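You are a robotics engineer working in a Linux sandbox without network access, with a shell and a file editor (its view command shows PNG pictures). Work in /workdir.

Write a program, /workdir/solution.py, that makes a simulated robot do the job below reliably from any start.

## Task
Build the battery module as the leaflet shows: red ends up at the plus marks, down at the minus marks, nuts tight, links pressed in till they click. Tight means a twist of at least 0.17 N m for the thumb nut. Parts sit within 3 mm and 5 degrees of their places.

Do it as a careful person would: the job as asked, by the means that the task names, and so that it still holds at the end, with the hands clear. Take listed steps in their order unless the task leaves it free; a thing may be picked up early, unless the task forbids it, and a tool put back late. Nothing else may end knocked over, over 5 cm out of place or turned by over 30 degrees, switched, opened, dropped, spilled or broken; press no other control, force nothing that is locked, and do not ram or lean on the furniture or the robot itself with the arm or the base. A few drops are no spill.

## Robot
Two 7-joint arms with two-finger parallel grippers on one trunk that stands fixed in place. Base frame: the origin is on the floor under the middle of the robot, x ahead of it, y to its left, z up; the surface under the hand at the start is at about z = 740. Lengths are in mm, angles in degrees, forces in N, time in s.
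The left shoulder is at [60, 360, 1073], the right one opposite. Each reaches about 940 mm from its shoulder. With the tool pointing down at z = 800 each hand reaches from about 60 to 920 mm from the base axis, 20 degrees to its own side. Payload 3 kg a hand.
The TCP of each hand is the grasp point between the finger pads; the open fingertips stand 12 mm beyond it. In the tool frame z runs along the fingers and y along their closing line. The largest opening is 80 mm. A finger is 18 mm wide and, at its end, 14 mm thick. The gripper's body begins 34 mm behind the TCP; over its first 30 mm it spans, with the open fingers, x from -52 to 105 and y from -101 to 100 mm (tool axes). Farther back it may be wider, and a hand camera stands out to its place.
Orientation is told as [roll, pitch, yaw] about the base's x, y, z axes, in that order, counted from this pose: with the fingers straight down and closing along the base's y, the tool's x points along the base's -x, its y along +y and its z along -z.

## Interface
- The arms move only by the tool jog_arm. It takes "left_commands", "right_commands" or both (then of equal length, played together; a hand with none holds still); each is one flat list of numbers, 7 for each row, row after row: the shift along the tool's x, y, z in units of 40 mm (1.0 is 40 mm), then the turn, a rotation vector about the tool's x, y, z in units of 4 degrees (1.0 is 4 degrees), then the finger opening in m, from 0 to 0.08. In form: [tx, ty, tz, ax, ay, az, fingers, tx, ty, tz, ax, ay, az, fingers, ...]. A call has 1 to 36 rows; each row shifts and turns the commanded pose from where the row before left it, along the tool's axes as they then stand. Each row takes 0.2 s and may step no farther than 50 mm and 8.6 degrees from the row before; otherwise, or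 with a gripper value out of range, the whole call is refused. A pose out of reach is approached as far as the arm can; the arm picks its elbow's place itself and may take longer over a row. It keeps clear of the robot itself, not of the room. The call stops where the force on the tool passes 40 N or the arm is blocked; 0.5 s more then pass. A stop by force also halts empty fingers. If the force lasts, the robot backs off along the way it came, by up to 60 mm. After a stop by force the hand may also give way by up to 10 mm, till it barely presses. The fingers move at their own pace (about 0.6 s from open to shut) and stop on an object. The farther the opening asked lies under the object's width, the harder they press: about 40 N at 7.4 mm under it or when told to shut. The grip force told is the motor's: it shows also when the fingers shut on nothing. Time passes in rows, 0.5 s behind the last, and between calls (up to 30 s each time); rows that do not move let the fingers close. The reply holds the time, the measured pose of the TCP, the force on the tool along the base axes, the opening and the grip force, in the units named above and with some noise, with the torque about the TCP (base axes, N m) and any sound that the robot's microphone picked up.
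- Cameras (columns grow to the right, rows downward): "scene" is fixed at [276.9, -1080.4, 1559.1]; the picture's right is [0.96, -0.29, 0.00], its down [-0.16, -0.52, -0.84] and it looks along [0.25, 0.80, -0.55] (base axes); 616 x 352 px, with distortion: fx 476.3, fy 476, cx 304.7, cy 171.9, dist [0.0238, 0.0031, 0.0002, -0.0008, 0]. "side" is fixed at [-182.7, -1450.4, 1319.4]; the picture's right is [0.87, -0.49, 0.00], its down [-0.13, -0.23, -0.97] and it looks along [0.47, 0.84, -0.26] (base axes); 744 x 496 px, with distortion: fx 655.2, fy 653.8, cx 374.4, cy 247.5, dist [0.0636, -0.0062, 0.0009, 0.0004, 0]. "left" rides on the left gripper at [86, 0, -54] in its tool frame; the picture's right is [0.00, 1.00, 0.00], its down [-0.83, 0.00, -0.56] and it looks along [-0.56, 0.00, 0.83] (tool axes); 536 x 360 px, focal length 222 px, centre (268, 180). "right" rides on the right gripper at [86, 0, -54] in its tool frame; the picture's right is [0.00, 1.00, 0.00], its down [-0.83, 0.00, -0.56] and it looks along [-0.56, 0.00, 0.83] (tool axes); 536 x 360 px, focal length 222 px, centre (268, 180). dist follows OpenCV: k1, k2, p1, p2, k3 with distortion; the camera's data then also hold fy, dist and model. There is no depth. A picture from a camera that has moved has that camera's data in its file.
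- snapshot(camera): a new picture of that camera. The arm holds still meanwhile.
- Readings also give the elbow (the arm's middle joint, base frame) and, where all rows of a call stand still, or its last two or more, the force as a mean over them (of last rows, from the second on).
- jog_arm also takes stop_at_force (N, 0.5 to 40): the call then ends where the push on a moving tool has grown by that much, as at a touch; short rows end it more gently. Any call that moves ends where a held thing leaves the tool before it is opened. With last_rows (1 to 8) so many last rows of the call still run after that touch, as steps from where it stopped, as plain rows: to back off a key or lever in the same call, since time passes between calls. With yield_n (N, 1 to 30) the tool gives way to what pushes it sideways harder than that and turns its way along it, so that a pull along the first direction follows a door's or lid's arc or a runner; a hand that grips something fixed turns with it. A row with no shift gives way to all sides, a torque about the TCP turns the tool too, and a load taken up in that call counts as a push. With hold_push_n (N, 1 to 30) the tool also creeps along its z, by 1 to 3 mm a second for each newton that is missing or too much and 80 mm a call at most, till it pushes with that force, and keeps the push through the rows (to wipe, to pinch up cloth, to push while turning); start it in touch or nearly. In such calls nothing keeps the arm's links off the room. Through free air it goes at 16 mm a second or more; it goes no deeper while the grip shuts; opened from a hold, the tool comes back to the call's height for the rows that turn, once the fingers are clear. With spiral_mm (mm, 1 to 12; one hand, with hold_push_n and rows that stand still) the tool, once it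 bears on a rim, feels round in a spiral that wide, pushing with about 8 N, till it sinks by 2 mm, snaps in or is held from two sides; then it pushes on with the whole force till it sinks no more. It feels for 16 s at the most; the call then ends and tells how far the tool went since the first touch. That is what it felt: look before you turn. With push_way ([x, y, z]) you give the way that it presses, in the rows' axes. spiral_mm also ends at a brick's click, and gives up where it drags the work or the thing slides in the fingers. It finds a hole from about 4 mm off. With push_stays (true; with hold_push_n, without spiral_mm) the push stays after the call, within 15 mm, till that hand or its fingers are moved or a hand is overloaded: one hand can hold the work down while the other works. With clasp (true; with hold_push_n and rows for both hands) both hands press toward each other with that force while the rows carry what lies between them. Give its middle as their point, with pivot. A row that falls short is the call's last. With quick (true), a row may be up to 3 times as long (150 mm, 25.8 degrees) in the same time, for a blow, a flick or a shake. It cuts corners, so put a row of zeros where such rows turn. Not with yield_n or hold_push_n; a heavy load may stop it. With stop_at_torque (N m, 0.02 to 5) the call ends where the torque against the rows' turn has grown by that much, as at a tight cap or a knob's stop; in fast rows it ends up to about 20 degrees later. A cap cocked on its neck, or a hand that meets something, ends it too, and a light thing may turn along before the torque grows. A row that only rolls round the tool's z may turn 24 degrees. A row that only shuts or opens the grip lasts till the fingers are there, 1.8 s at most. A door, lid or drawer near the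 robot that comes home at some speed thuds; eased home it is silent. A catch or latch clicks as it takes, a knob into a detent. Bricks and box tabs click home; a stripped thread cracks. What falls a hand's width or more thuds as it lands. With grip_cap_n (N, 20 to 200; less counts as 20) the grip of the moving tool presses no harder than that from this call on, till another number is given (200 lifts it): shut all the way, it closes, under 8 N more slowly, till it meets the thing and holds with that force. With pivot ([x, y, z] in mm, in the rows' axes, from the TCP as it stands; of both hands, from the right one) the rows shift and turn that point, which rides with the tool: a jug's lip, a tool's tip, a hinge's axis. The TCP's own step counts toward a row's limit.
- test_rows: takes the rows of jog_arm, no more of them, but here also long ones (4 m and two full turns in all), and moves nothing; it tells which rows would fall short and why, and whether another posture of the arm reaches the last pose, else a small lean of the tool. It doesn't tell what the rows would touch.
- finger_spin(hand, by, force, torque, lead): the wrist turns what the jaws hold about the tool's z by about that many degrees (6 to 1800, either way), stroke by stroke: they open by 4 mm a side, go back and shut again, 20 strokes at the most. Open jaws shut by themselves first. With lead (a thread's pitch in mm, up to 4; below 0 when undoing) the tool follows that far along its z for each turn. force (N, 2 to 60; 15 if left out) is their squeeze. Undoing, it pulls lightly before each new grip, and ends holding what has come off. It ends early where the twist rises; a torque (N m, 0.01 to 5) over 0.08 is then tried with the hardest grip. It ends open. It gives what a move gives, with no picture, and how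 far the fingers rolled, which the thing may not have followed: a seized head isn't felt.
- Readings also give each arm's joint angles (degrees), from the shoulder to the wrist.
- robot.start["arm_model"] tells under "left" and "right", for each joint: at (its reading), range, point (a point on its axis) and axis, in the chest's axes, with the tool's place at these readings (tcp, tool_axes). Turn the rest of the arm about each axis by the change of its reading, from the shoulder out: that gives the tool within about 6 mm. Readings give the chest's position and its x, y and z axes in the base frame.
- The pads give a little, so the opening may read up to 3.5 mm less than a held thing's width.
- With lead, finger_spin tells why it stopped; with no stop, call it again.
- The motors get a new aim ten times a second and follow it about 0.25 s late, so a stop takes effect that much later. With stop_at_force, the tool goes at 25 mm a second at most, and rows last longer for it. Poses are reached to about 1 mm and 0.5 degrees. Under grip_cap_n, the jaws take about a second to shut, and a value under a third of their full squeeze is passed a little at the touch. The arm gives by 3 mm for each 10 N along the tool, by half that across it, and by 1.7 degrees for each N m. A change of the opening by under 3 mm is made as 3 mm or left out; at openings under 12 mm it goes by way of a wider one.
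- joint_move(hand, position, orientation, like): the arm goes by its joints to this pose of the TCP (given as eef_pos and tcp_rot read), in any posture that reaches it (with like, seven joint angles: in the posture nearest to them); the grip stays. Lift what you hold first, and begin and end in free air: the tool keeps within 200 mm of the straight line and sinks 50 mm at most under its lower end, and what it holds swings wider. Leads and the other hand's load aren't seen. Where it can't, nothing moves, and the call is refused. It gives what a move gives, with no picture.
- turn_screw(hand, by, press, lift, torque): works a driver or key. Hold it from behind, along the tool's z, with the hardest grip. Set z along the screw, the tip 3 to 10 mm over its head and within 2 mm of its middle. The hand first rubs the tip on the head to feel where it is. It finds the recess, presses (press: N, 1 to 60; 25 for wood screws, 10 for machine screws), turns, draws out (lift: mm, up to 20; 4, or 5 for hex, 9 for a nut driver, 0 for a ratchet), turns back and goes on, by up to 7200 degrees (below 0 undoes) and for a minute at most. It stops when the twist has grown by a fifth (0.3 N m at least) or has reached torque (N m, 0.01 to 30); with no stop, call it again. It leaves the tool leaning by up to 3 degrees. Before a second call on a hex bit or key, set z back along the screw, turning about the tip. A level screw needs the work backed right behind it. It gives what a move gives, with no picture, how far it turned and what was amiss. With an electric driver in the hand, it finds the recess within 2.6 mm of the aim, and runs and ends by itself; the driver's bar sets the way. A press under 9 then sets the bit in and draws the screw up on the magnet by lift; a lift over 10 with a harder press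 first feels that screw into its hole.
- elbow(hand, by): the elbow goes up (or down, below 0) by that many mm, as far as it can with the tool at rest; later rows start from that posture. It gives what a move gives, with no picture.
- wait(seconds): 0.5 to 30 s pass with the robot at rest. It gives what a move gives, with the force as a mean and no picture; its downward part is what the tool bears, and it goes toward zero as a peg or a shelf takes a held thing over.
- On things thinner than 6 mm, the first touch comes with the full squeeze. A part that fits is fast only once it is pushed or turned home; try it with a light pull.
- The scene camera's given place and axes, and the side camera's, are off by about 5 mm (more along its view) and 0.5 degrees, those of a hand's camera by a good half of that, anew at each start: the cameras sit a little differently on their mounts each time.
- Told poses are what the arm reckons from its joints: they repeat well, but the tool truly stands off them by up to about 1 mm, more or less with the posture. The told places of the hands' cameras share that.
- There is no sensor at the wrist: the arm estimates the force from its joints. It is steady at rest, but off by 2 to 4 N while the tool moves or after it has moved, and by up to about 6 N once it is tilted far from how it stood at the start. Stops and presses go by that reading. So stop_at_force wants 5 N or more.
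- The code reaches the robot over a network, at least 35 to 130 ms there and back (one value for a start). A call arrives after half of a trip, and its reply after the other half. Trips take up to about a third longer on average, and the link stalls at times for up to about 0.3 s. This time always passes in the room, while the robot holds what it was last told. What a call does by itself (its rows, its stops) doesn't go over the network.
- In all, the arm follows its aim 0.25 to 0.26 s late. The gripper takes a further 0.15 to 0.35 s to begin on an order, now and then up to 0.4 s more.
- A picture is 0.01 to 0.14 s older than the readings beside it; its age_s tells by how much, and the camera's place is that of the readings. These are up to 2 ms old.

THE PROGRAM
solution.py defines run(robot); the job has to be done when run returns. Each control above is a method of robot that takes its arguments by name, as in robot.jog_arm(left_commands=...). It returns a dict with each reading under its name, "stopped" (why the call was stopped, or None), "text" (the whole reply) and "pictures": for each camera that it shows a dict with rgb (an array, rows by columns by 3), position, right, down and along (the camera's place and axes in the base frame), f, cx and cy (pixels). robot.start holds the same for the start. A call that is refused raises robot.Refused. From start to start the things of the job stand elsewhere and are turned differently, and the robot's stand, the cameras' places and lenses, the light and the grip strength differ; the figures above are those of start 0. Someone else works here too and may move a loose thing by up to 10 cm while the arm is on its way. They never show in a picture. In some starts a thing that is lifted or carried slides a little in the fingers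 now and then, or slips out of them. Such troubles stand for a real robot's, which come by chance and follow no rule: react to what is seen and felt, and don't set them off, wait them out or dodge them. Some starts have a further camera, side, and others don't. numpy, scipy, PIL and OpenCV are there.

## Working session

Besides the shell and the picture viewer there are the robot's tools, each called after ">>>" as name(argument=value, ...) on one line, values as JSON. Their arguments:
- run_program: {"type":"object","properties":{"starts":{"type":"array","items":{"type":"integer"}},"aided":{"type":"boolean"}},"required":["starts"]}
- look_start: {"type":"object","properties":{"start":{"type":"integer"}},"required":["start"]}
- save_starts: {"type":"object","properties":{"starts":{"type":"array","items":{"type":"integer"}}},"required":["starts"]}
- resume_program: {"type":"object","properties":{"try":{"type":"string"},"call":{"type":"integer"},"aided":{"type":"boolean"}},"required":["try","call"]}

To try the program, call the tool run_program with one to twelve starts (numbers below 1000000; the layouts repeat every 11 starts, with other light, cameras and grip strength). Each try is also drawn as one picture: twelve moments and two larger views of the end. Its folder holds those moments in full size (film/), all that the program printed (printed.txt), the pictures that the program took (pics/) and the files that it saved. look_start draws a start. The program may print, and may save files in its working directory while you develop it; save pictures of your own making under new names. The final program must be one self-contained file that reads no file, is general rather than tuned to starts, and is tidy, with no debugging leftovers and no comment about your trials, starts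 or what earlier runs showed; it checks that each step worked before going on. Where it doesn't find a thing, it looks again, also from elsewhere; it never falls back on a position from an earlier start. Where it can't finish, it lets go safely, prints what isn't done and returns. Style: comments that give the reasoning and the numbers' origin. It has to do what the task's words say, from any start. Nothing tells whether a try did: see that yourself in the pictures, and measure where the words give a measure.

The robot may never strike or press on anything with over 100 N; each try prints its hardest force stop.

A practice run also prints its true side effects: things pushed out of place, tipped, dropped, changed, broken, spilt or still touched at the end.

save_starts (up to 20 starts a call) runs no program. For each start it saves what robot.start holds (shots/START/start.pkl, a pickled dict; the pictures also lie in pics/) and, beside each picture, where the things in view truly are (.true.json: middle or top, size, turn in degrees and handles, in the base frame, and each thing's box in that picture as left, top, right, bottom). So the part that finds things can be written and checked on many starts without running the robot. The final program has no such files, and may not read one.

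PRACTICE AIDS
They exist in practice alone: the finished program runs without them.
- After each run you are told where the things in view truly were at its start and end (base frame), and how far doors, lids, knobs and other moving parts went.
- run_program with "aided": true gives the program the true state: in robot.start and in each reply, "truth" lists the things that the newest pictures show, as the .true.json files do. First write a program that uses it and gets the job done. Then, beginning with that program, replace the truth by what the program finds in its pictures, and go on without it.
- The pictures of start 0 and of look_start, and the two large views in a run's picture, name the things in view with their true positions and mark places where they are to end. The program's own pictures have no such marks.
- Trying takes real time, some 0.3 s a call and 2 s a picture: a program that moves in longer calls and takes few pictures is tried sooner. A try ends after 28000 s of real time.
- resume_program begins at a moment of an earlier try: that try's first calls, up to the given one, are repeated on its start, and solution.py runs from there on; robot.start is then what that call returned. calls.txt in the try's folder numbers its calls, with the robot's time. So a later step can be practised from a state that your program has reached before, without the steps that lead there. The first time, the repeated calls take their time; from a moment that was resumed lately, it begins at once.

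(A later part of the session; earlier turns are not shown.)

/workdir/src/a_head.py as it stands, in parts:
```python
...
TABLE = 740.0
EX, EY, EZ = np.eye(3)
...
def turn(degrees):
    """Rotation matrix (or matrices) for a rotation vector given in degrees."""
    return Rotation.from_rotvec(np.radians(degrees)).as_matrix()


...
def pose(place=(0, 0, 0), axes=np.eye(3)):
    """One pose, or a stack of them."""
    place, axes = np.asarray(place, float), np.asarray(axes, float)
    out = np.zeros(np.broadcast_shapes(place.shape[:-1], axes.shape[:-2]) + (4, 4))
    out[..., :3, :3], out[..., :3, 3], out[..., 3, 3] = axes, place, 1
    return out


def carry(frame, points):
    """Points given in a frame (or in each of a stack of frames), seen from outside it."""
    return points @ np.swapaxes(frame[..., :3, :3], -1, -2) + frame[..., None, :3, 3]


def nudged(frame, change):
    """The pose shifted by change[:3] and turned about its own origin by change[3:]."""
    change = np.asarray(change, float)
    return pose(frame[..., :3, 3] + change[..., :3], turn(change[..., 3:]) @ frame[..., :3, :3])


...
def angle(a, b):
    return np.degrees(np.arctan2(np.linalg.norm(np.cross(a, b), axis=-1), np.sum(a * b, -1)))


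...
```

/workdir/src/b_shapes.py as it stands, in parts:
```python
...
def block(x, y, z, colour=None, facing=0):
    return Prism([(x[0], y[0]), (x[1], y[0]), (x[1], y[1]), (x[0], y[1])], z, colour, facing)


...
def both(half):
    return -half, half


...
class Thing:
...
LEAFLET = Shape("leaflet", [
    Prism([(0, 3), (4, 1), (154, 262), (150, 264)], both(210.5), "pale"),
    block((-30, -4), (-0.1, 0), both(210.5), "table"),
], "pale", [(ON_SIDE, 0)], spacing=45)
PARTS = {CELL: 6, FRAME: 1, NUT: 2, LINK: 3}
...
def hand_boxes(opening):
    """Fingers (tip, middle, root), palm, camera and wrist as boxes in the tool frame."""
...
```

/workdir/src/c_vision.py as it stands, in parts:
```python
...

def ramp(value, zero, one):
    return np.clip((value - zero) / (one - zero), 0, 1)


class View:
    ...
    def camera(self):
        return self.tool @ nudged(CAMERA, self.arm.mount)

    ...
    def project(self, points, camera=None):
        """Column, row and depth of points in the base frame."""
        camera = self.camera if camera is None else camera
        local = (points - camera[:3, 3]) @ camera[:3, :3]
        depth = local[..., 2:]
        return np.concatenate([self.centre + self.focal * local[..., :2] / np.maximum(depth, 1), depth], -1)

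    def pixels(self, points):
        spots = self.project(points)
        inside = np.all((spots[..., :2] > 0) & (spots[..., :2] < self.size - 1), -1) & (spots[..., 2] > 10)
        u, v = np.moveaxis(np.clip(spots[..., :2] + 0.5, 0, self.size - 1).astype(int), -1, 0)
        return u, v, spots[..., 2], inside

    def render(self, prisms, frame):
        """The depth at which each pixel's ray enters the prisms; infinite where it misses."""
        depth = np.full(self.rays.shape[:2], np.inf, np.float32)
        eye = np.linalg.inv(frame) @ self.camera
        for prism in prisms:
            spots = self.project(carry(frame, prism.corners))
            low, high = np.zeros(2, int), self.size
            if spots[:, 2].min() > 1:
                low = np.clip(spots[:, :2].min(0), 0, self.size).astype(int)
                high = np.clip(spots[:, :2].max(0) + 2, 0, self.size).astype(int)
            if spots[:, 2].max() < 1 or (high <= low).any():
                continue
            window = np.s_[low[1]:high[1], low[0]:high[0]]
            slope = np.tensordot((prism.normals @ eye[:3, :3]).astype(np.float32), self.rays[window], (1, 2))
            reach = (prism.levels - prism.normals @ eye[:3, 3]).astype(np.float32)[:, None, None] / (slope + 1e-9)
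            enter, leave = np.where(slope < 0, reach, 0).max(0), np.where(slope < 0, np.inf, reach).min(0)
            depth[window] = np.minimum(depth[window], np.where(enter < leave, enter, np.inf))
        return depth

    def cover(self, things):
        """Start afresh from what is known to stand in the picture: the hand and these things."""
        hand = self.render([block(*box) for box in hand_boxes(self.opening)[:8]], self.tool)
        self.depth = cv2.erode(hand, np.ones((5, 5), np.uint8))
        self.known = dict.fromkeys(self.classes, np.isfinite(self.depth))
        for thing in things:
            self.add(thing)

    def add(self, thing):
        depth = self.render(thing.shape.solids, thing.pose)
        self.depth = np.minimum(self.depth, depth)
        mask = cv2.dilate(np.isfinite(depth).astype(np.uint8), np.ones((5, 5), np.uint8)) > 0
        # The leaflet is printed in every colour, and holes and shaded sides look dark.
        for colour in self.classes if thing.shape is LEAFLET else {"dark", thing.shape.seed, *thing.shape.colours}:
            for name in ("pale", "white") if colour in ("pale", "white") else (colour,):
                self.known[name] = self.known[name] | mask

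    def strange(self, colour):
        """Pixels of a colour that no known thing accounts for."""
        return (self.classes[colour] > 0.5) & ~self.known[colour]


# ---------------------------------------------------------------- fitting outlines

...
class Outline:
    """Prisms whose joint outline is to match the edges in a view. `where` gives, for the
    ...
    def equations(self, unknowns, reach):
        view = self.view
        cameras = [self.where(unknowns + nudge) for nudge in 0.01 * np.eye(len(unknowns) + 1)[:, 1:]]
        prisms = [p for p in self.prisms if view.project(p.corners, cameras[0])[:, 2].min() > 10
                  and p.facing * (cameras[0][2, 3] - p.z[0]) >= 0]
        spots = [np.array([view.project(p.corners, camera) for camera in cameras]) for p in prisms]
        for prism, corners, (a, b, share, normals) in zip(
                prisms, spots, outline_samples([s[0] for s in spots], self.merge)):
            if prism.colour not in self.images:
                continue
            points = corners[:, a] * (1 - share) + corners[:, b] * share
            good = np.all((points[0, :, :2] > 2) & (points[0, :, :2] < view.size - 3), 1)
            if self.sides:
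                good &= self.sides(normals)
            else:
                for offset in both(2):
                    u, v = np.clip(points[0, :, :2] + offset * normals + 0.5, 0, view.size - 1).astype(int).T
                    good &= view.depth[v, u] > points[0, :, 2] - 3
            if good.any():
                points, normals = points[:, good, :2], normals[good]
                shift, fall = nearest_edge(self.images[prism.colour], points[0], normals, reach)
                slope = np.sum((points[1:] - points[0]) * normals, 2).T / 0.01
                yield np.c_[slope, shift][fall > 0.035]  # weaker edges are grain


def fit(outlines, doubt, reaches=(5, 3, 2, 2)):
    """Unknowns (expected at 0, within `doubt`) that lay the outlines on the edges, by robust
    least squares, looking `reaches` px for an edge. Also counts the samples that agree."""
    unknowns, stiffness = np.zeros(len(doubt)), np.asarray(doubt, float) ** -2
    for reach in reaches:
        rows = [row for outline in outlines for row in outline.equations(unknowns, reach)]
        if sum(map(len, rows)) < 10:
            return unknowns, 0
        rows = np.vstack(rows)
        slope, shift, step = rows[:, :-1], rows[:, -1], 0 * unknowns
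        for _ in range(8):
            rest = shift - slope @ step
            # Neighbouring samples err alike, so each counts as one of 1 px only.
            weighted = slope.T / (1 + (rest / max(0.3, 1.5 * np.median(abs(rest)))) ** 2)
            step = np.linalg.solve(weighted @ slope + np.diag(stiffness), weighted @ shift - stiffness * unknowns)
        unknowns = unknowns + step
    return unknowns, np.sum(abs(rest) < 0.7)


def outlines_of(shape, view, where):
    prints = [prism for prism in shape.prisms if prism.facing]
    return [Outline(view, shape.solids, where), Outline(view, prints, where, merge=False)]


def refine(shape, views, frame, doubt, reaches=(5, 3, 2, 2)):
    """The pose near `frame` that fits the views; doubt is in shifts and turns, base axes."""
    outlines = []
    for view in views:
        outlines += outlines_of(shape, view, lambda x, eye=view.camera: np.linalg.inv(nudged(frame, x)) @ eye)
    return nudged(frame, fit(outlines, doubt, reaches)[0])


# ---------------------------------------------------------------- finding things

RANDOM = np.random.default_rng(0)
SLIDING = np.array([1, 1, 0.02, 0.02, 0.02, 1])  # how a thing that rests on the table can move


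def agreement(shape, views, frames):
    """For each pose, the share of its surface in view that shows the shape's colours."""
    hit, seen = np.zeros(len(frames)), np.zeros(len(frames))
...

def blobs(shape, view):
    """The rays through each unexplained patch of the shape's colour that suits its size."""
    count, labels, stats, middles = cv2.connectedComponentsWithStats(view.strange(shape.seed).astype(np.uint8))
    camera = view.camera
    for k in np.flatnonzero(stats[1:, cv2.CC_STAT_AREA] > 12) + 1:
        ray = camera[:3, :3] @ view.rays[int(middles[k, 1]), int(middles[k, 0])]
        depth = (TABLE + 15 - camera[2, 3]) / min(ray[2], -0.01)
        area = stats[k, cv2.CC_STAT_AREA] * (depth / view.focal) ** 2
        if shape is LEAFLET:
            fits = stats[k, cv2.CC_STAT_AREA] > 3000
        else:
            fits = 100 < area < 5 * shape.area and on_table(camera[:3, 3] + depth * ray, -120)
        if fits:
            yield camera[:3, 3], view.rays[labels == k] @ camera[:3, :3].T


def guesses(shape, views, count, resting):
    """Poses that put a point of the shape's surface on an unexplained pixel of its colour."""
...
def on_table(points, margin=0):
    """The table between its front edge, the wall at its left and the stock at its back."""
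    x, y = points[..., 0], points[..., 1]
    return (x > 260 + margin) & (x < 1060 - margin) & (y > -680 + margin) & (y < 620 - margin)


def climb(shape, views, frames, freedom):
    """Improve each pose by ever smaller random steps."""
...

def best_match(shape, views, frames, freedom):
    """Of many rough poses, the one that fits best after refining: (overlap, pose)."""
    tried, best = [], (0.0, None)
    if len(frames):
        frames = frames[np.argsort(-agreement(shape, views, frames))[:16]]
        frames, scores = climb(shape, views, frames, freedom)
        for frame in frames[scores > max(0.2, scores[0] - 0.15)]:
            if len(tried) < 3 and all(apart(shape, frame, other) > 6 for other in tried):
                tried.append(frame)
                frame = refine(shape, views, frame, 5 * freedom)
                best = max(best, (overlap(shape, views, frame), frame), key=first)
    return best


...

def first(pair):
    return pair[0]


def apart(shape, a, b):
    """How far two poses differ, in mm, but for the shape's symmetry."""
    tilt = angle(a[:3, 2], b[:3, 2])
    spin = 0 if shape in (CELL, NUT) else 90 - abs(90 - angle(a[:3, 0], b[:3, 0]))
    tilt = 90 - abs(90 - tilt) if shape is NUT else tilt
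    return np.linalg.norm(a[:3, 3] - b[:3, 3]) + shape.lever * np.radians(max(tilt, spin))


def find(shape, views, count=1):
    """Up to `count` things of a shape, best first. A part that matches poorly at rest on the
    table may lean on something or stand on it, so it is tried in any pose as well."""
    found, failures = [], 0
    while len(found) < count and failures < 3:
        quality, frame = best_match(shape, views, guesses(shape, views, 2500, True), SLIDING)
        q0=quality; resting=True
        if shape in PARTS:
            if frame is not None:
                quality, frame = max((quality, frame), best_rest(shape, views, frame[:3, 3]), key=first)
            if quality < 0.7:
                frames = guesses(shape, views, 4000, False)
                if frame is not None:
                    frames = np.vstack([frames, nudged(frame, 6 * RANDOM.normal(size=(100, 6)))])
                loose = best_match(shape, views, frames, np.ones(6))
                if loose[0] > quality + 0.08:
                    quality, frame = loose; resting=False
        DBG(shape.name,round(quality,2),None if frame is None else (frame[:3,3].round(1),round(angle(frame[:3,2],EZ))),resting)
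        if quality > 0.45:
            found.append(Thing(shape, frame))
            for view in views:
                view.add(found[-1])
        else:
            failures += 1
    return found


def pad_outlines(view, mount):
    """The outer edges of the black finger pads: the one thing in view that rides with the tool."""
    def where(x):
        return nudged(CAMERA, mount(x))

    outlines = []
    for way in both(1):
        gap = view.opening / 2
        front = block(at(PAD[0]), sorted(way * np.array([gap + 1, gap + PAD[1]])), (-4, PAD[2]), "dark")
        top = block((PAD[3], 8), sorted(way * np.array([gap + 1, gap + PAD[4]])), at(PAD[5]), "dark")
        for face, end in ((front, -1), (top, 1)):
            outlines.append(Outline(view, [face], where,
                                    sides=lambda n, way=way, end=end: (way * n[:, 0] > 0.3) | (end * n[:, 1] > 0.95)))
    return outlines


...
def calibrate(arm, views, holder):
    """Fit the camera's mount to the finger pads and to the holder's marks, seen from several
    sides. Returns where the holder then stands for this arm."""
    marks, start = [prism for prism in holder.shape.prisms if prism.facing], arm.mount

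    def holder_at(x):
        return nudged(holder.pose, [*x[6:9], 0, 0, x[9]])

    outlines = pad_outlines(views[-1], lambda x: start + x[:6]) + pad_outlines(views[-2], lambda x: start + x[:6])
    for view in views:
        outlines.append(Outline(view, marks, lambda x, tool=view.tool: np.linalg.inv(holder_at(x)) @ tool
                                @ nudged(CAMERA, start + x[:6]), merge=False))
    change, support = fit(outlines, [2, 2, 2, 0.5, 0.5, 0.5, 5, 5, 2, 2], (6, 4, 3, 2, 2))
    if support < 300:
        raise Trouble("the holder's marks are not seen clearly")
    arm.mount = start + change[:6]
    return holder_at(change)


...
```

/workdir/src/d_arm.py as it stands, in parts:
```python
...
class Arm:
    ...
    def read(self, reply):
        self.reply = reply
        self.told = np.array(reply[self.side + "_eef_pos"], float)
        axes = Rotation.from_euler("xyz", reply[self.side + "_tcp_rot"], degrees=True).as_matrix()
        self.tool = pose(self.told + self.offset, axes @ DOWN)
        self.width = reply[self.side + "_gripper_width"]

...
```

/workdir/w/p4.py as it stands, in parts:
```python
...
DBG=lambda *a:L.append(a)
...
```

View /workdir/w/o.png

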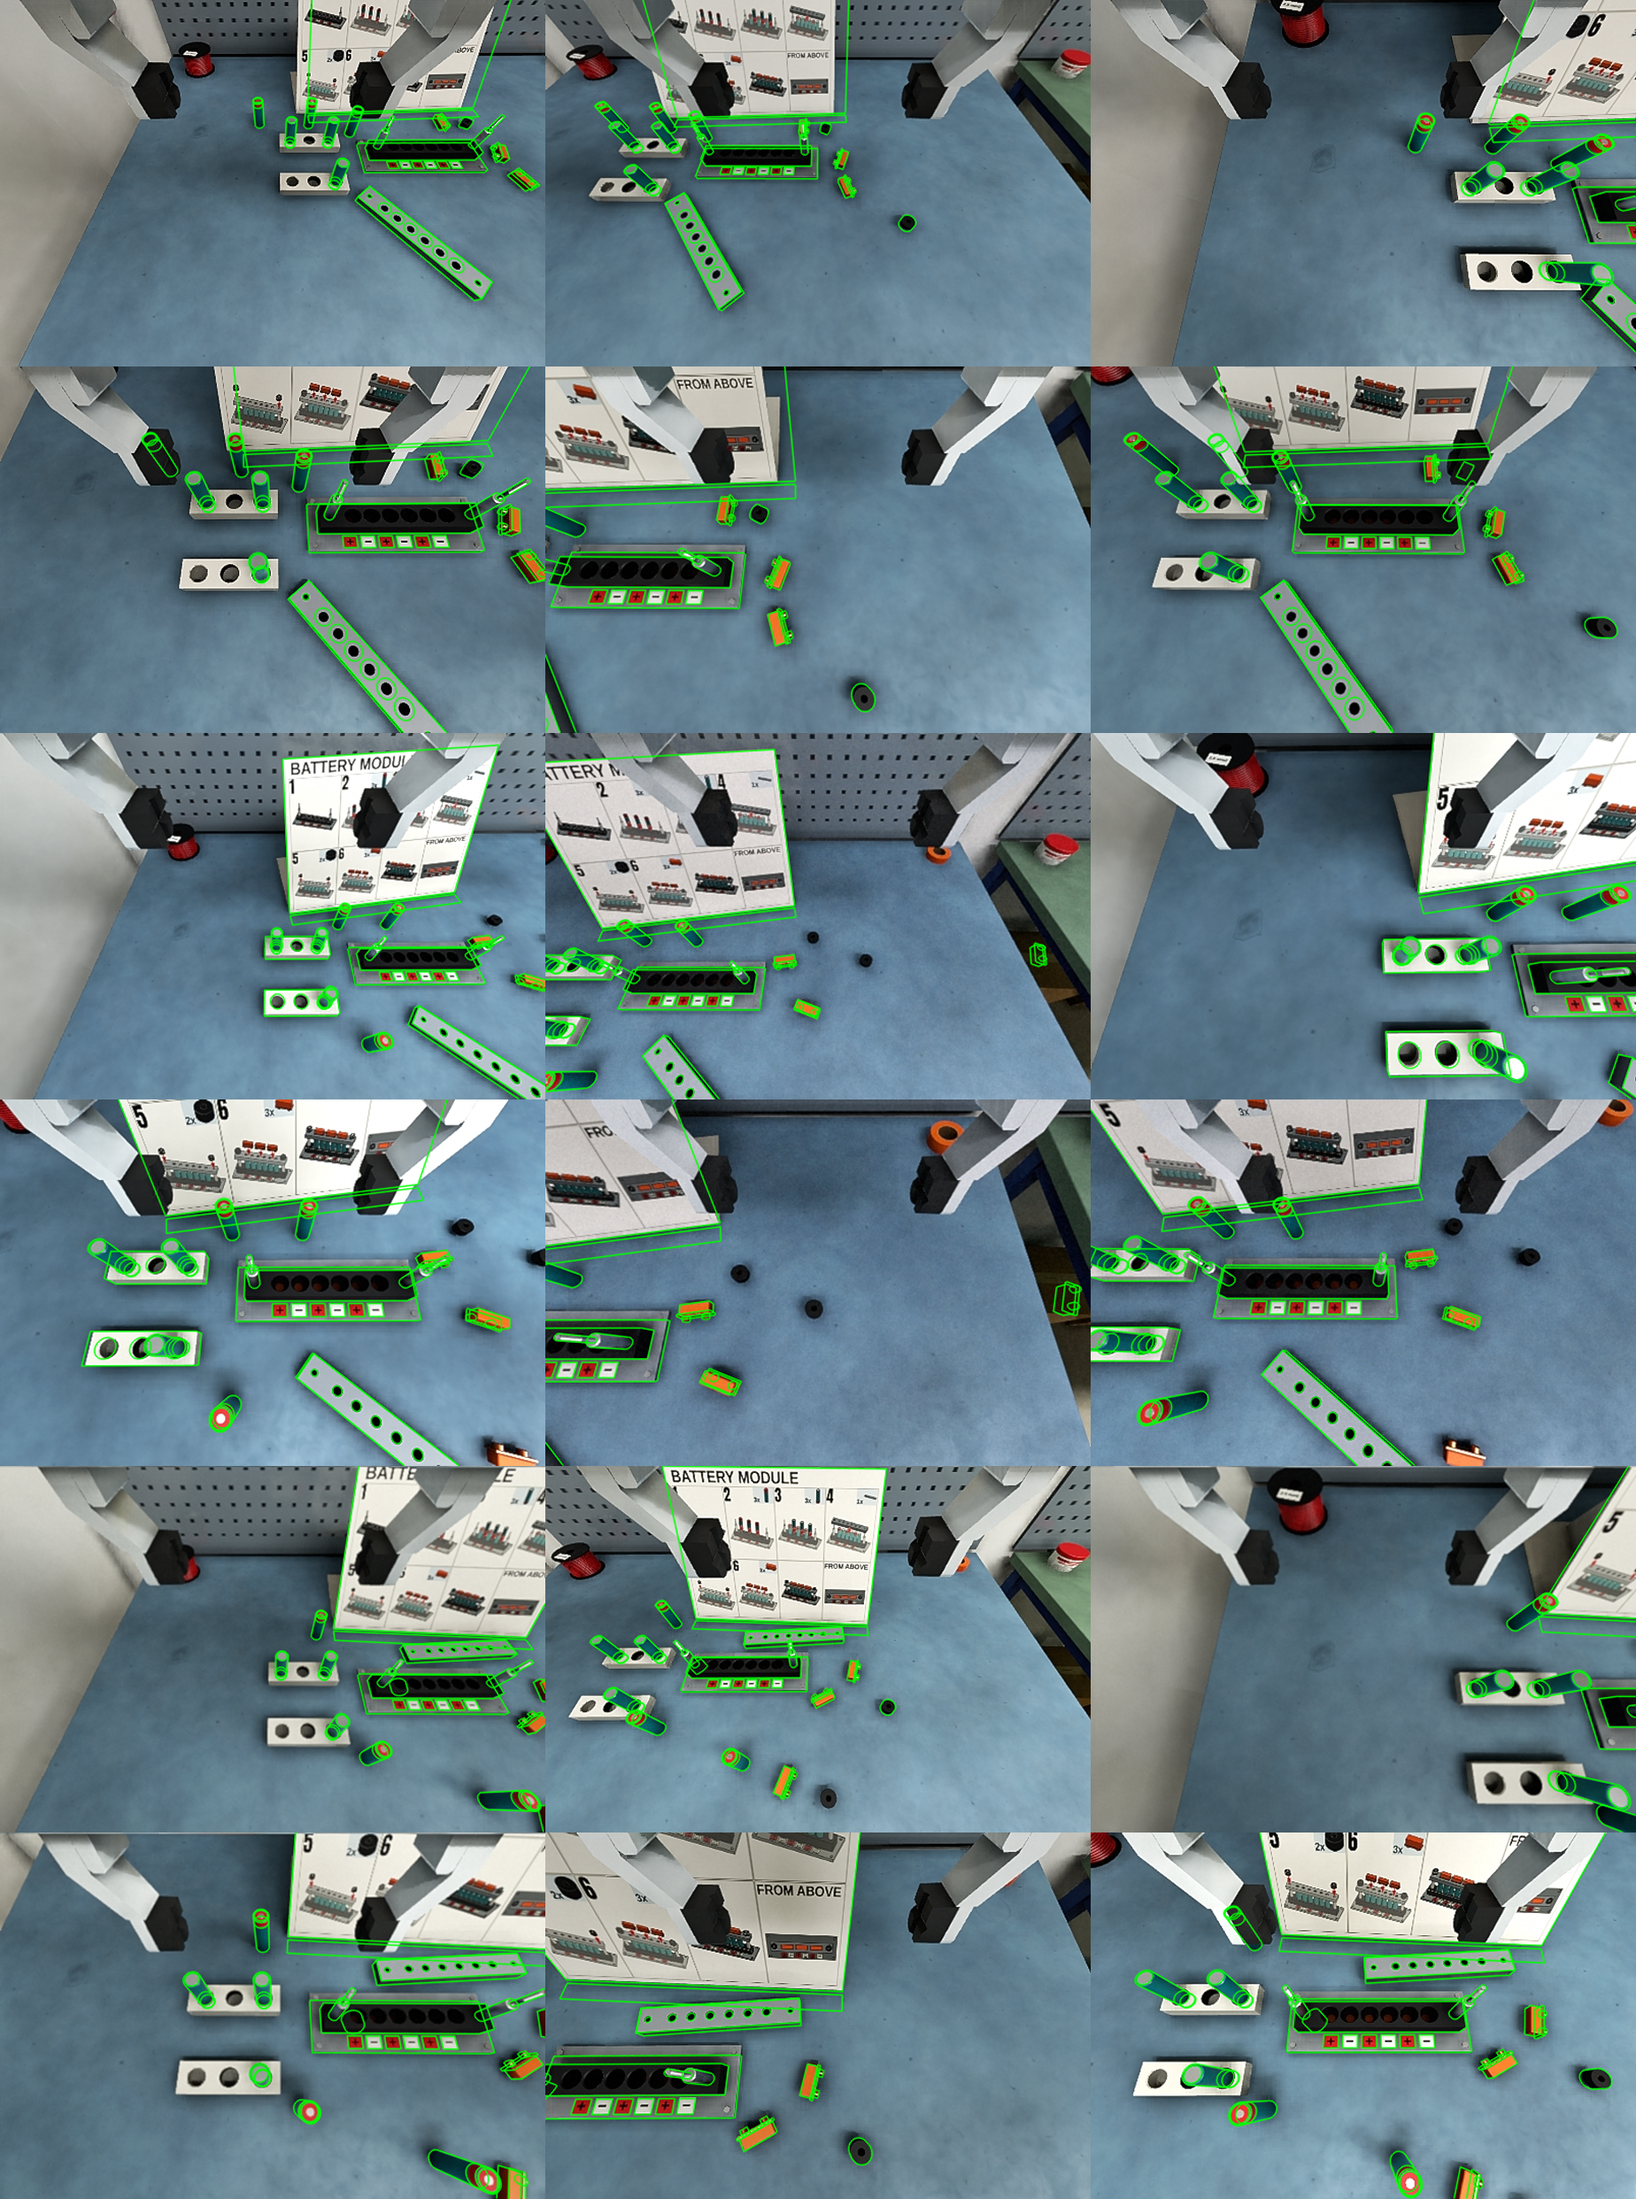

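```bash
cd /workdir && python3 - <<'EOF'
p='src/c_vision.py'; s=open(p).read()
# --- painting / bookkeeping
a=s.index("    def render(self"); b=s.index("# ---------------------------------------------------------------- fitting")
s=s[:a]+'''    def render(self, prisms, frame):
        """For each pixel, the depth at which its ray meets the prisms (else infinite), and
        the number of the prism that it meets."""
        depth = np.full(self.rays.shape[:2], np.inf, np.float32)
        number = np.full(depth.shape, -1, np.int8)
        eye = np.linalg.inv(frame) @ self.camera
        for k, prism in enumerate(prisms):
            spots = self.project(prism.corners, eye)
            low, high = np.zeros(2, int), self.size
            if spots[:, 2].min() > 1:
                low = np.clip(spots[:, :2].min(0), 0, self.size).astype(int)
                high = np.clip(spots[:, :2].max(0) + 2, 0, self.size).astype(int)
            if spots[:, 2].max() < 1 or (high <= low).any():
                continue
            window = np.s_[low[1]:high[1], low[0]:high[0]]
            slope = np.tensordot((prism.normals @ eye[:3, :3]).astype(np.float32), self.rays[window], (1, 2))
            reach = (prism.levels - prism.normals @ eye[:3, 3]).astype(np.float32)[:, None, None] / (slope + 1e-9)
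            enter, leave = np.where(slope < 0, reach, 0).max(0), np.where(slope < 0, np.inf, reach).min(0)
            front = (enter < leave) & (enter < depth[window])
            depth[window][front], number[window][front] = enter[front], k
        return depth, number

    def cover(self, things):
        """Start afresh from what is known to stand in the picture: the hand and these things."""
        hand = self.render([block(*box) for box in hand_boxes(self.opening)[:8]], self.tool)[0]
        self.depth = cv2.erode(hand, np.ones((5, 5), np.uint8))
        self.clutter = np.isfinite(self.depth)  # where any colour may show: the hand, the leaflet
        self.claimed = dict.fromkeys(self.classes, self.clutter)
        for thing in things:
            self.add(thing)

    def add(self, thing):
        depth, number = self.render(thing.shape.prisms, thing.pose)
        self.depth = np.minimum(self.depth, depth)
        for colour, looks in LOOKS.items():
            mask = np.array([prism.colour in looks for prism in thing.shape.prisms] + [False])[number]
            if mask.any():
                self.claimed[colour] = self.claimed[colour] | grown(mask, 2)
        if thing.shape is LEAFLET:
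            self.clutter = self.clutter | grown(number == 0, 2)

    def strange(self, colour):
        """Pixels of a colour that no known thing accounts for."""
        return (self.classes[colour] > 0.5) & ~self.claimed[colour] & ~self.clutter


'''+s[b:]
s=s.replace('''

def ramp(''','''# For each colour class that is searched for, the prisms that may look like it.
LOOKS = {"teal": ["teal"], "red": ["red", "warm"], "orange": ["warm"], "warm": ["red", "warm"],
         "pale": ["pale", "white"], "white": ["pale", "white"], "dark": ["dark", "hole", None]}


def grown(mask, pixels):
    return cv2.dilate(mask.astype(np.uint8), np.ones((2 * pixels + 1,) * 2, np.uint8)) > 0


def ramp(''',1)
s=s.replace('''                yield np.c_[slope, shift][fall > 0.035]  # weaker edges are grain''','''                yield np.c_[slope, np.where(fall > 0.035, shift, np.nan)]  # weaker edges are grain''')
a=s.index("def fit("); b=s.index("def blobs(")
s=s[:a]+'''def fit(outlines, doubt, reaches=(5, 3, 2, 2)):
    """Unknowns (expected at 0, within `doubt`) that lay the outlines on the edges, by robust
    least squares, looking `reaches` px for an edge. Also gives the share that lies on one."""
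    unknowns, stiffness = np.zeros(len(doubt)), np.asarray(doubt, float) ** -2
    for reach in reaches:
        rows = np.vstack([np.zeros((0, len(doubt) + 1))]
                         + [row for outline in outlines for row in outline.equations(unknowns, reach)])
        found = rows[np.isfinite(rows[:, -1])]
        if len(found) < 10:
            return unknowns, 0.0
        slope, shift, step = found[:, :-1], found[:, -1], 0 * unknowns
        for _ in range(8):
            rest = shift - slope @ step
            # Neighbouring samples err alike, so each counts as good to 1 px only.
            weighted = slope.T / (1 + (rest / max(0.3, 1.5 * np.median(abs(rest)))) ** 2)
            step = np.linalg.solve(weighted @ slope + np.diag(stiffness), weighted @ shift - stiffness * unknowns)
        unknowns = unknowns + step
    return unknowns, np.sum(1 / (1 + (rest / 0.8) ** 4)) / len(rows)


def outlines_of(shape, view, where):
    prints = [prism for prism in shape.prisms if prism.facing]
    return [Outline(view, shape.solids, where), Outline(view, prints, where, merge=False)]


def refine(shape, views, frame, doubt, reaches=(5, 3, 2, 2)):
    """The pose near `frame` that fits the views best, after the share of its outline that
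    lies on edges. The doubt is in shifts and turns along the base axes."""
    outlines = []
    for view in views:
        if view.pixels(carry(frame, shape.probes[:, :3]))[3].any():
            outlines += outlines_of(shape, view, lambda x, eye=view.camera: np.linalg.inv(nudged(frame, x)) @ eye)
    change, share = fit(outlines, doubt, reaches)
    return share, nudged(frame, change)


# ---------------------------------------------------------------- finding things

RANDOM = np.random.default_rng(0)
SLIDING = np.array([1, 1, 0.02, 0.02, 0.02, 1])  # how a thing that rests on the table can move
ANYHOW = np.ones(6)


def agreement(shape, views, frames):
    """For each pose, the share of its surface in view that shows the shape's colours.
    What is hidden, or has that colour for a known reason, counts neither way."""
    hit, seen = np.zeros(len(frames)), np.zeros(len(frames))
    points = carry(frames, shape.probes[:, :3]).astype(np.float32)
    normals = (shape.probes[:, 3:] @ frames[:, :3, :3].transpose(0, 2, 1)).astype(np.float32)
    for view in views:
        u, v, depth, inside = view.pixels(points)
        sight = view.camera[:3, 3].astype(np.float32) - points
        facing = np.sum(sight * normals, 2) / np.linalg.norm(sight, axis=2)
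        weight = np.clip(2 * facing, 0, 1) * (inside & (depth < view.depth[v, u] - 3))
        for colour in sorted(set(shape.colours)):
            these = shape.colours == colour
            spots = v[:, these], u[:, these]
            counts = weight[:, these] * ~view.claimed[colour][spots]
            hit += np.sum(counts * view.classes[colour][spots], 1)
            seen += counts.sum(1)
    return hit / (seen + 0.06 * len(shape.probes) * np.sqrt(len(views)))  # the unseen earns nothing


def overlap(shape, views, frame):
    """How well the silhouette matches: the share of it that has the shape's colours, less the
    share of a 4 mm margin that has them too. Up to 1; near 0 where little of it is in view."""
    good, area = 0.0, 0.15
    for view in views:
        depth, number = view.render(shape.prisms, frame)
        whole, shown = number >= 0, depth < view.depth - 3
        if not shown.any():
            continue
        matches = [view.classes[prism.colour][shown & (number == k) & ~view.claimed[prism.colour]]
                   for k, prism in enumerate(shape.prisms) if prism.colour]
        matches = np.concatenate(matches)
        if len(matches):
            scale = view.focal / np.median(depth[whole])  # px per mm
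            margin = grown(shown, int(np.ceil(4 * scale))) & ~whole
            spill = (margin & view.strange(shape.seed)).sum() / max(margin.sum(), 1)
            weight = scale * len(matches) / max(whole.sum(), shape.area * scale ** 2 / 3)
            good, area = good + weight * (matches.mean() - spill), area + weight
    return good / area


'''+s[b:]
s=s.replace("(y > -680 + margin)","(y > -600 + margin)")
a=s.index("def best_match("); b=s.index("def first(")
s=s[:a]+'''def peaks(shape, views, frames, freedom, count):
    """Of many rough poses, up to `count` that differ and match well, the best first."""
    if not len(frames):
        return []
    chosen = []
    for frame in frames[np.argsort(-agreement(shape, views, frames))[:600]]:
        near = [np.linalg.norm(frame[:3, 3] - other[:3, 3]) < max(25, shape.lever / 4) for other in chosen]
        if sum(near) < max(4, 32 / count) and len(chosen) < 4 * count:
            chosen.append(frame)
    distinct = []
    for frame, score in zip(*climb(shape, views, np.array(chosen), freedom)):
        if score > 0.2 and len(distinct) < count and all(apart(shape, frame, other) > 9 for other in distinct):
            distinct.append(frame)
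    return sorted(((overlap(shape, views, frame), frame) for frame in distinct), key=first, reverse=True)


def judge(shape, views, frame, freedom):
    """The refined pose, after its quality: the mean of how its area and its edges match."""
    reaches = (20, 12, 6, 3, 2) if shape is LEAFLET else (5, 3, 2, 2)
    share, frame = refine(shape, views, frame, max(5, shape.lever / 10) * freedom, reaches)
    area = overlap(shape, views, frame)
    return min((area + share) / 2, 1.5 * area), frame


def best_pose(shape, views, rough, spread=3):
    """The pose of a part near a rough one, after its quality. The ways of resting differ
    little in outline, so each gets a search of its own. A poor match means that the part
    leans on something or stands on it."""
    best = (0.0, rough)
    for axes, height in shape.rests:
        places = np.c_[rough[:2, 3] + spread * RANDOM.normal(size=(300, 2)), np.full(300, TABLE + height)]
        frames = pose(places, turn(RANDOM.uniform(0, 360, (300, 1)) * EZ) @ axes)
        for area, frame in peaks(shape, views, frames, SLIDING, 3)[:2]:
            if area > best[0] - 0.25:
                best = max(best, judge(shape, views, frame, SLIDING), key=first)
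    if best[0] < 0.7:
        frames = nudged(rough, RANDOM.normal(size=(500, 6)) * RANDOM.random((500, 1)) * np.repeat([6, 30], 3))
        for _, frame in peaks(shape, views, frames, ANYHOW, 3):
            quality, frame = judge(shape, views, frame, ANYHOW)
            best = max(best, (quality - 0.06, frame), key=first)
    return best


'''+s[b:]
a=s.index("def find("); b=s.index("def pad_outlines")
s=s[:a]+'''def find(shape, views, count=1):
    """Up to `count` things of a shape; those at rest on the table are looked for first."""
    found = []
    for resting in (True, True, False, False) if shape in PARTS else (True,) * 3:
        frames = guesses(shape, views, 3000, resting)
        for _, frame in peaks(shape, views, frames, SLIDING if resting else ANYHOW, 6 + 2 * count):
            if overlap(shape, views, frame) > 0.25:
                quality, frame = best_pose(shape, views, frame) if shape in PARTS else judge(shape, views, frame, SLIDING)
                DBG(shape.name,round(quality,2),None if frame is None else (frame[:3,3].round(1),round(angle(frame[:3,2],EZ))),resting)
                if quality > 0.5:
                    found.append(Thing(shape, frame))
                    for view in views:
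                        view.add(found[-1])
                    if len(found) == count:
                        return found
    return found


'''+s[b:]
s=s.replace("if support < 300:","if support < 0.4:")
open(p,'w').write(s)
p='src/b_shapes.py'; s=open(p).read()
s=s.replace('''    block((-30, -4), (-0.1, 0), both(210.5), "table"),''','''    block((4, 190), (0, 2), both(210.5), "pale"), block((-30, -4), (-0.1, 0), both(210.5), "table"),''')
open(p,'w').write(s)
EOF
export OMP_NUM_THREADS=1 OPENBLAS_NUM_THREADS=1; (python3 w/p4.py 0 1 2 3 4 > w/l1.txt 2>&1 & python3 w/p4.py 5 7 8 9 10 6 > w/l2.txt 2>&1; wait); cat w/l1.txt w/l2.txt | cut -c1-170 | sed 's/array//g; s/holder.*//'
```

```text
start 0 
   leaflet 1 / 1 3.3 s  [869. -54. 739.] 2  q ['0.8']
   top frame 1 / 1 2.5 s  [1.1 t0 y180]  q ['0.92']
   rack 1 / 2 3.1 s  [641. 135. 740.] 90  q ['0.74', '0.32', '0.33', '0.33']
   cell 6 / 6 4.7 s  [1.0 t0] [0.9 t0] [0.7 t1] [0.6 t-0] [0.5 t-0] [0.6 t-0]  q ['0.81', '0.76', '0.81', '0.73', '0.68', '0.66']
   link 3 / 3 2.9 s  [0.7 t1 y-0] [0.6 t1 y-0] [0.4 t1 y-1]  q ['0.76', '0.78', '0.77']
   thumb nut 2 / 2 1.2 s  [0.3 t1] [1.9 t81]  q ['0.77', '0.69']
start 1 
   leaflet 1 / 1 3.1 s  [778. -53. 741.] -6  q ['0.84']
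   top frame 1 / 1 2.3 s  [0.5 t0 y-0]  q ['0.93']
   rack 2 / 2 1.1 s  [590. 285. 739.] -90 [700. 285. 740.] -90  q ['0.72', '0.65']
   cell 6 / 6 4.4 s  [0.2 t0] [0.5 t0] [0.2 t0] [0.7 t-0] [0.3 t-0] [0.3 t-0]  q ['0.82', '0.79', '0.77', '0.7', '0.69', '0.69']
   link 3 / 3 3.2 s  [0.9 t1 y-180] [0.9 t1 y-0] [0.5 t1 y0]  q ['0.86', '0.78', '0.8']
   thumb nut 2 / 2 1.3 s  [0.8 t0] [0.1 t0]  q ['0.74', '0.59']
start 2 
   leaflet 1 / 1 3.2 s  [860. -41. 740.] 11  q ['0.81']
   top frame 1 / 1 2.4 s  [0.5 t0 y-0]  q ['0.92']
   rack 2 / 2 1.1 s  [640. 285. 740.] -90 [750. 285. 739.] -90  q ['0.75', '0.65']
   cell 6 / 6 4.5 s  [0.1 t0] [0.3 t0] [0.3 t0] [0.5 t-0] [0.5 t-0] [0.2 t-0]  q ['0.78', '0.8', '0.76', '0.68', '0.65', '0.66']
   link 3 / 3 3.0 s  [1.2 t1 y1] [0.9 t1 y0] [1.2 t1 y-0]  q ['0.73', '0.76', '0.79']
   thumb nut 2 / 2 1.0 s  [0.3 t0] [0.3 t1]  q ['0.71', '0.71']
start 3 
   leaflet 1 / 1 3.1 s  [935.   5. 741.] 13  q ['0.78']
   top frame 1 / 1 2.3 s  [1.0 t0 y-180]  q ['0.84']
   rack 2 / 2 1.0 s  [801. 235. 740.] 90 [691. 235. 740.] 90  q ['0.65', '0.68']
   cell 6 / 6 4.3 s  [1.8 t0] [2.3 t0] [0.7 t0] [0.6 t-0] [0.8 t-0] [1.1 t-0]  q ['0.7', '0.71', '0.68', '0.6', '0.6', '0.55']
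   link 3 / 3 3.1 s  [1.6 t0 y-1] [1.5 t1 y-1] [2.7 t1 y-1]  q ['0.66', '0.71', '0.67']
   thumb nut 2 / 2 1.1 s  [2.1 t0] [4.5 t90]  q ['0.68', '0.59']
start 4 
   leaflet 1 / 1 2.8 s  [823.  36. 741.] 9  q ['0.79']
   top frame 1 / 1 2.1 s  [26.1 t0 y0]  q ['0.79']
   rack 2 / 2 0.9 s  [589. 235. 740.] -90 [699. 235. 740.] -90  q ['0.7', '0.63']
   cell 6 / 6 4.0 s  [0.6 t0] [0.5 t0] [0.8 t0] [0.6 t-0] [0.5 t-0] [0.7 t-1]  q ['0.84', '0.81', '0.8', '0.7', '0.62', '0.7']
   link 3 / 3 3.0 s  [0.7 t1 y-180] [0.9 t1 y0] [490.3 t88 y176]  q ['0.86', '0.74', '0.59']
   thumb nut 2 / 2 1.1 s  [0.2 t2] [0.8 t0]  q ['0.72', '0.69']
start 5 
   leaflet 1 / 1 3.3 s  [945.  75. 740.] -14  q ['0.8']
   top frame 1 / 1 2.6 s  [0.7 t0 y-0]  q ['0.93']
   rack 2 / 2 1.2 s  [690. 285. 740.] -90 [800. 285. 740.] -90  q ['0.67', '0.62']
   cell 6 / 6 4.4 s  [0.6 t0] [0.4 t0] [0.9 t-0] [0.4 t0] [0.8 t-0] [0.7 t-0]  q ['0.84', '0.86', '0.77', '0.78', '0.75', '0.72']
   link 3 / 3 3.0 s  [0.7 t1 y-0] [1.4 t1 y1] [0.9 t1 y1]  q ['0.73', '0.73', '0.71']
   thumb nut 2 / 2 1.2 s  [0.2 t0] [0.4 t0]  q ['0.68', '0.74']
start 7 
   leaflet 1 / 1 3.3 s  [841. -97. 741.] 8  q ['0.82']
   top frame 1 / 1 2.3 s  [1.3 t0 y-180]  q ['0.91']
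   rack 1 / 2 3.4 s  [590. 136. 740.] -90  q ['0.71', '0.31', '0.29', '0.34', '0.36', '0.31', '0.33', '0.31']
   cell 6 / 6 5.0 s  [0.8 t0] [0.8 t0] [0.8 t0] [0.8 t-0] [0.4 t-0] [0.4 t-0]  q ['0.74', '0.75', '0.75', '0.65', '0.6', '0.6']
   link 3 / 3 3.2 s  [1.2 t2 y-0] [0.6 t1 y0] [4.9 t87 y1]  q ['0.7', '0.74', '0.83']
   thumb nut 2 / 2 1.3 s  [1.1 t0] [4.5 t90]  q ['0.73', '0.62']
start 8 
   leaflet 1 / 1 3.2 s  [940. -35. 740.] -8  q ['0.8']
   top frame 1 / 1 2.4 s  [0.6 t0 y180]  q ['0.88']
   rack 2 / 2 1.0 s  [690. 235. 740.] -90 [800. 235. 740.] 90  q ['0.67', '0.65']
   cell 6 / 6 4.3 s  [0.4 t0] [0.8 t0] [1.1 t0] [0.5 t-0] [0.3 t-0] [0.2 t-0]  q ['0.74', '0.77', '0.75', '0.72', '0.69', '0.69']
   link 3 / 3 3.0 s  [0.9 t1 y0] [2.0 t2 y2] [1.1 t1 y1]  q ['0.82', '0.68', '0.77']
   thumb nut 2 / 2 0.8 s  [1.0 t1] [1.7 t1]  q ['0.76', '0.72']
start 9 
   leaflet 1 / 1 3.1 s  [826. -68. 740.] -8  q ['0.84']
   top frame 1 / 1 2.2 s  [26.3 t0 y180]  q ['0.75']
   rack 2 / 2 1.0 s  [590. 237. 740.] 90 [700. 236. 740.] 90  q ['0.76', '0.66']
   cell 6 / 6 3.9 s  [1.5 t0] [0.8 t0] [1.0 t-0] [0.7 t0] [1.4 t-0] [1.1 t-0]  q ['0.85', '0.83', '0.71', '0.75', '0.7', '0.68']
   link 3 / 3 2.7 s  [2.1 t1 y-0] [0.9 t1 y1] [1.0 t1 y-0]  q ['0.78', '0.72', '0.79']
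   thumb nut 2 / 2 1.3 s  [0.9 t1] [7.4 t106]  q ['0.68', '0.67']
start 10 
   leaflet 1 / 1 2.7 s  [936.  80. 741.] -13  q ['0.81']
   top frame 1 / 1 2.0 s  [0.3 t0 y-1]  q ['0.92']
   rack 2 / 2 0.9 s  [690. 286. 740.] 90 [800. 286. 740.] 90  q ['0.7', '0.57']
   cell 6 / 6 3.9 s  [0.7 t0] [0.9 t0] [0.9 t0] [0.9 t-0] [0.5 t-0] [0.1 t-0]  q ['0.79', '0.77', '0.8', '0.69', '0.7', '0.67']
   link 3 / 3 2.6 s  [0.8 t1 y1] [0.9 t1 y0] [1.0 t2 y-0]  q ['0.76', '0.77', '0.74']
   thumb nut 2 / 2 1.0 s  [0.5 t1] [0.1 t0]  q ['0.77', '0.7']
start 6 
   leaflet 1 / 1 3.1 s  [ 809. -155.  739.] -3  q ['0.43', '0.69']
   top frame 1 / 1 2.4 s  [0.3 t0 y180]  q ['0.85']
   rack 0 / 2 3.0 s   q ['0.3', '0.32', '0.29', '0.33', '0.32', '0.3']
   cell 6 / 6 4.6 s  [0.4 t0] [0.6 t0] [0.9 t0] [0.4 t-0] [0.5 t-0] [0.4 t-0]  q ['0.84', '0.79', '0.76', '0.64', '0.65', '0.64']
   link 3 / 3 2.8 s  [1.3 t1 y1] [1.1 t1 y1] [0.6 t2 y-0]  q ['0.82', '0.82', '0.82']
   thumb nut 2 / 2 2.8 s  [0.9 t0] [0.3 t0]  q ['0.79', '0.18', '0.17', '0.16', '0.85']
```

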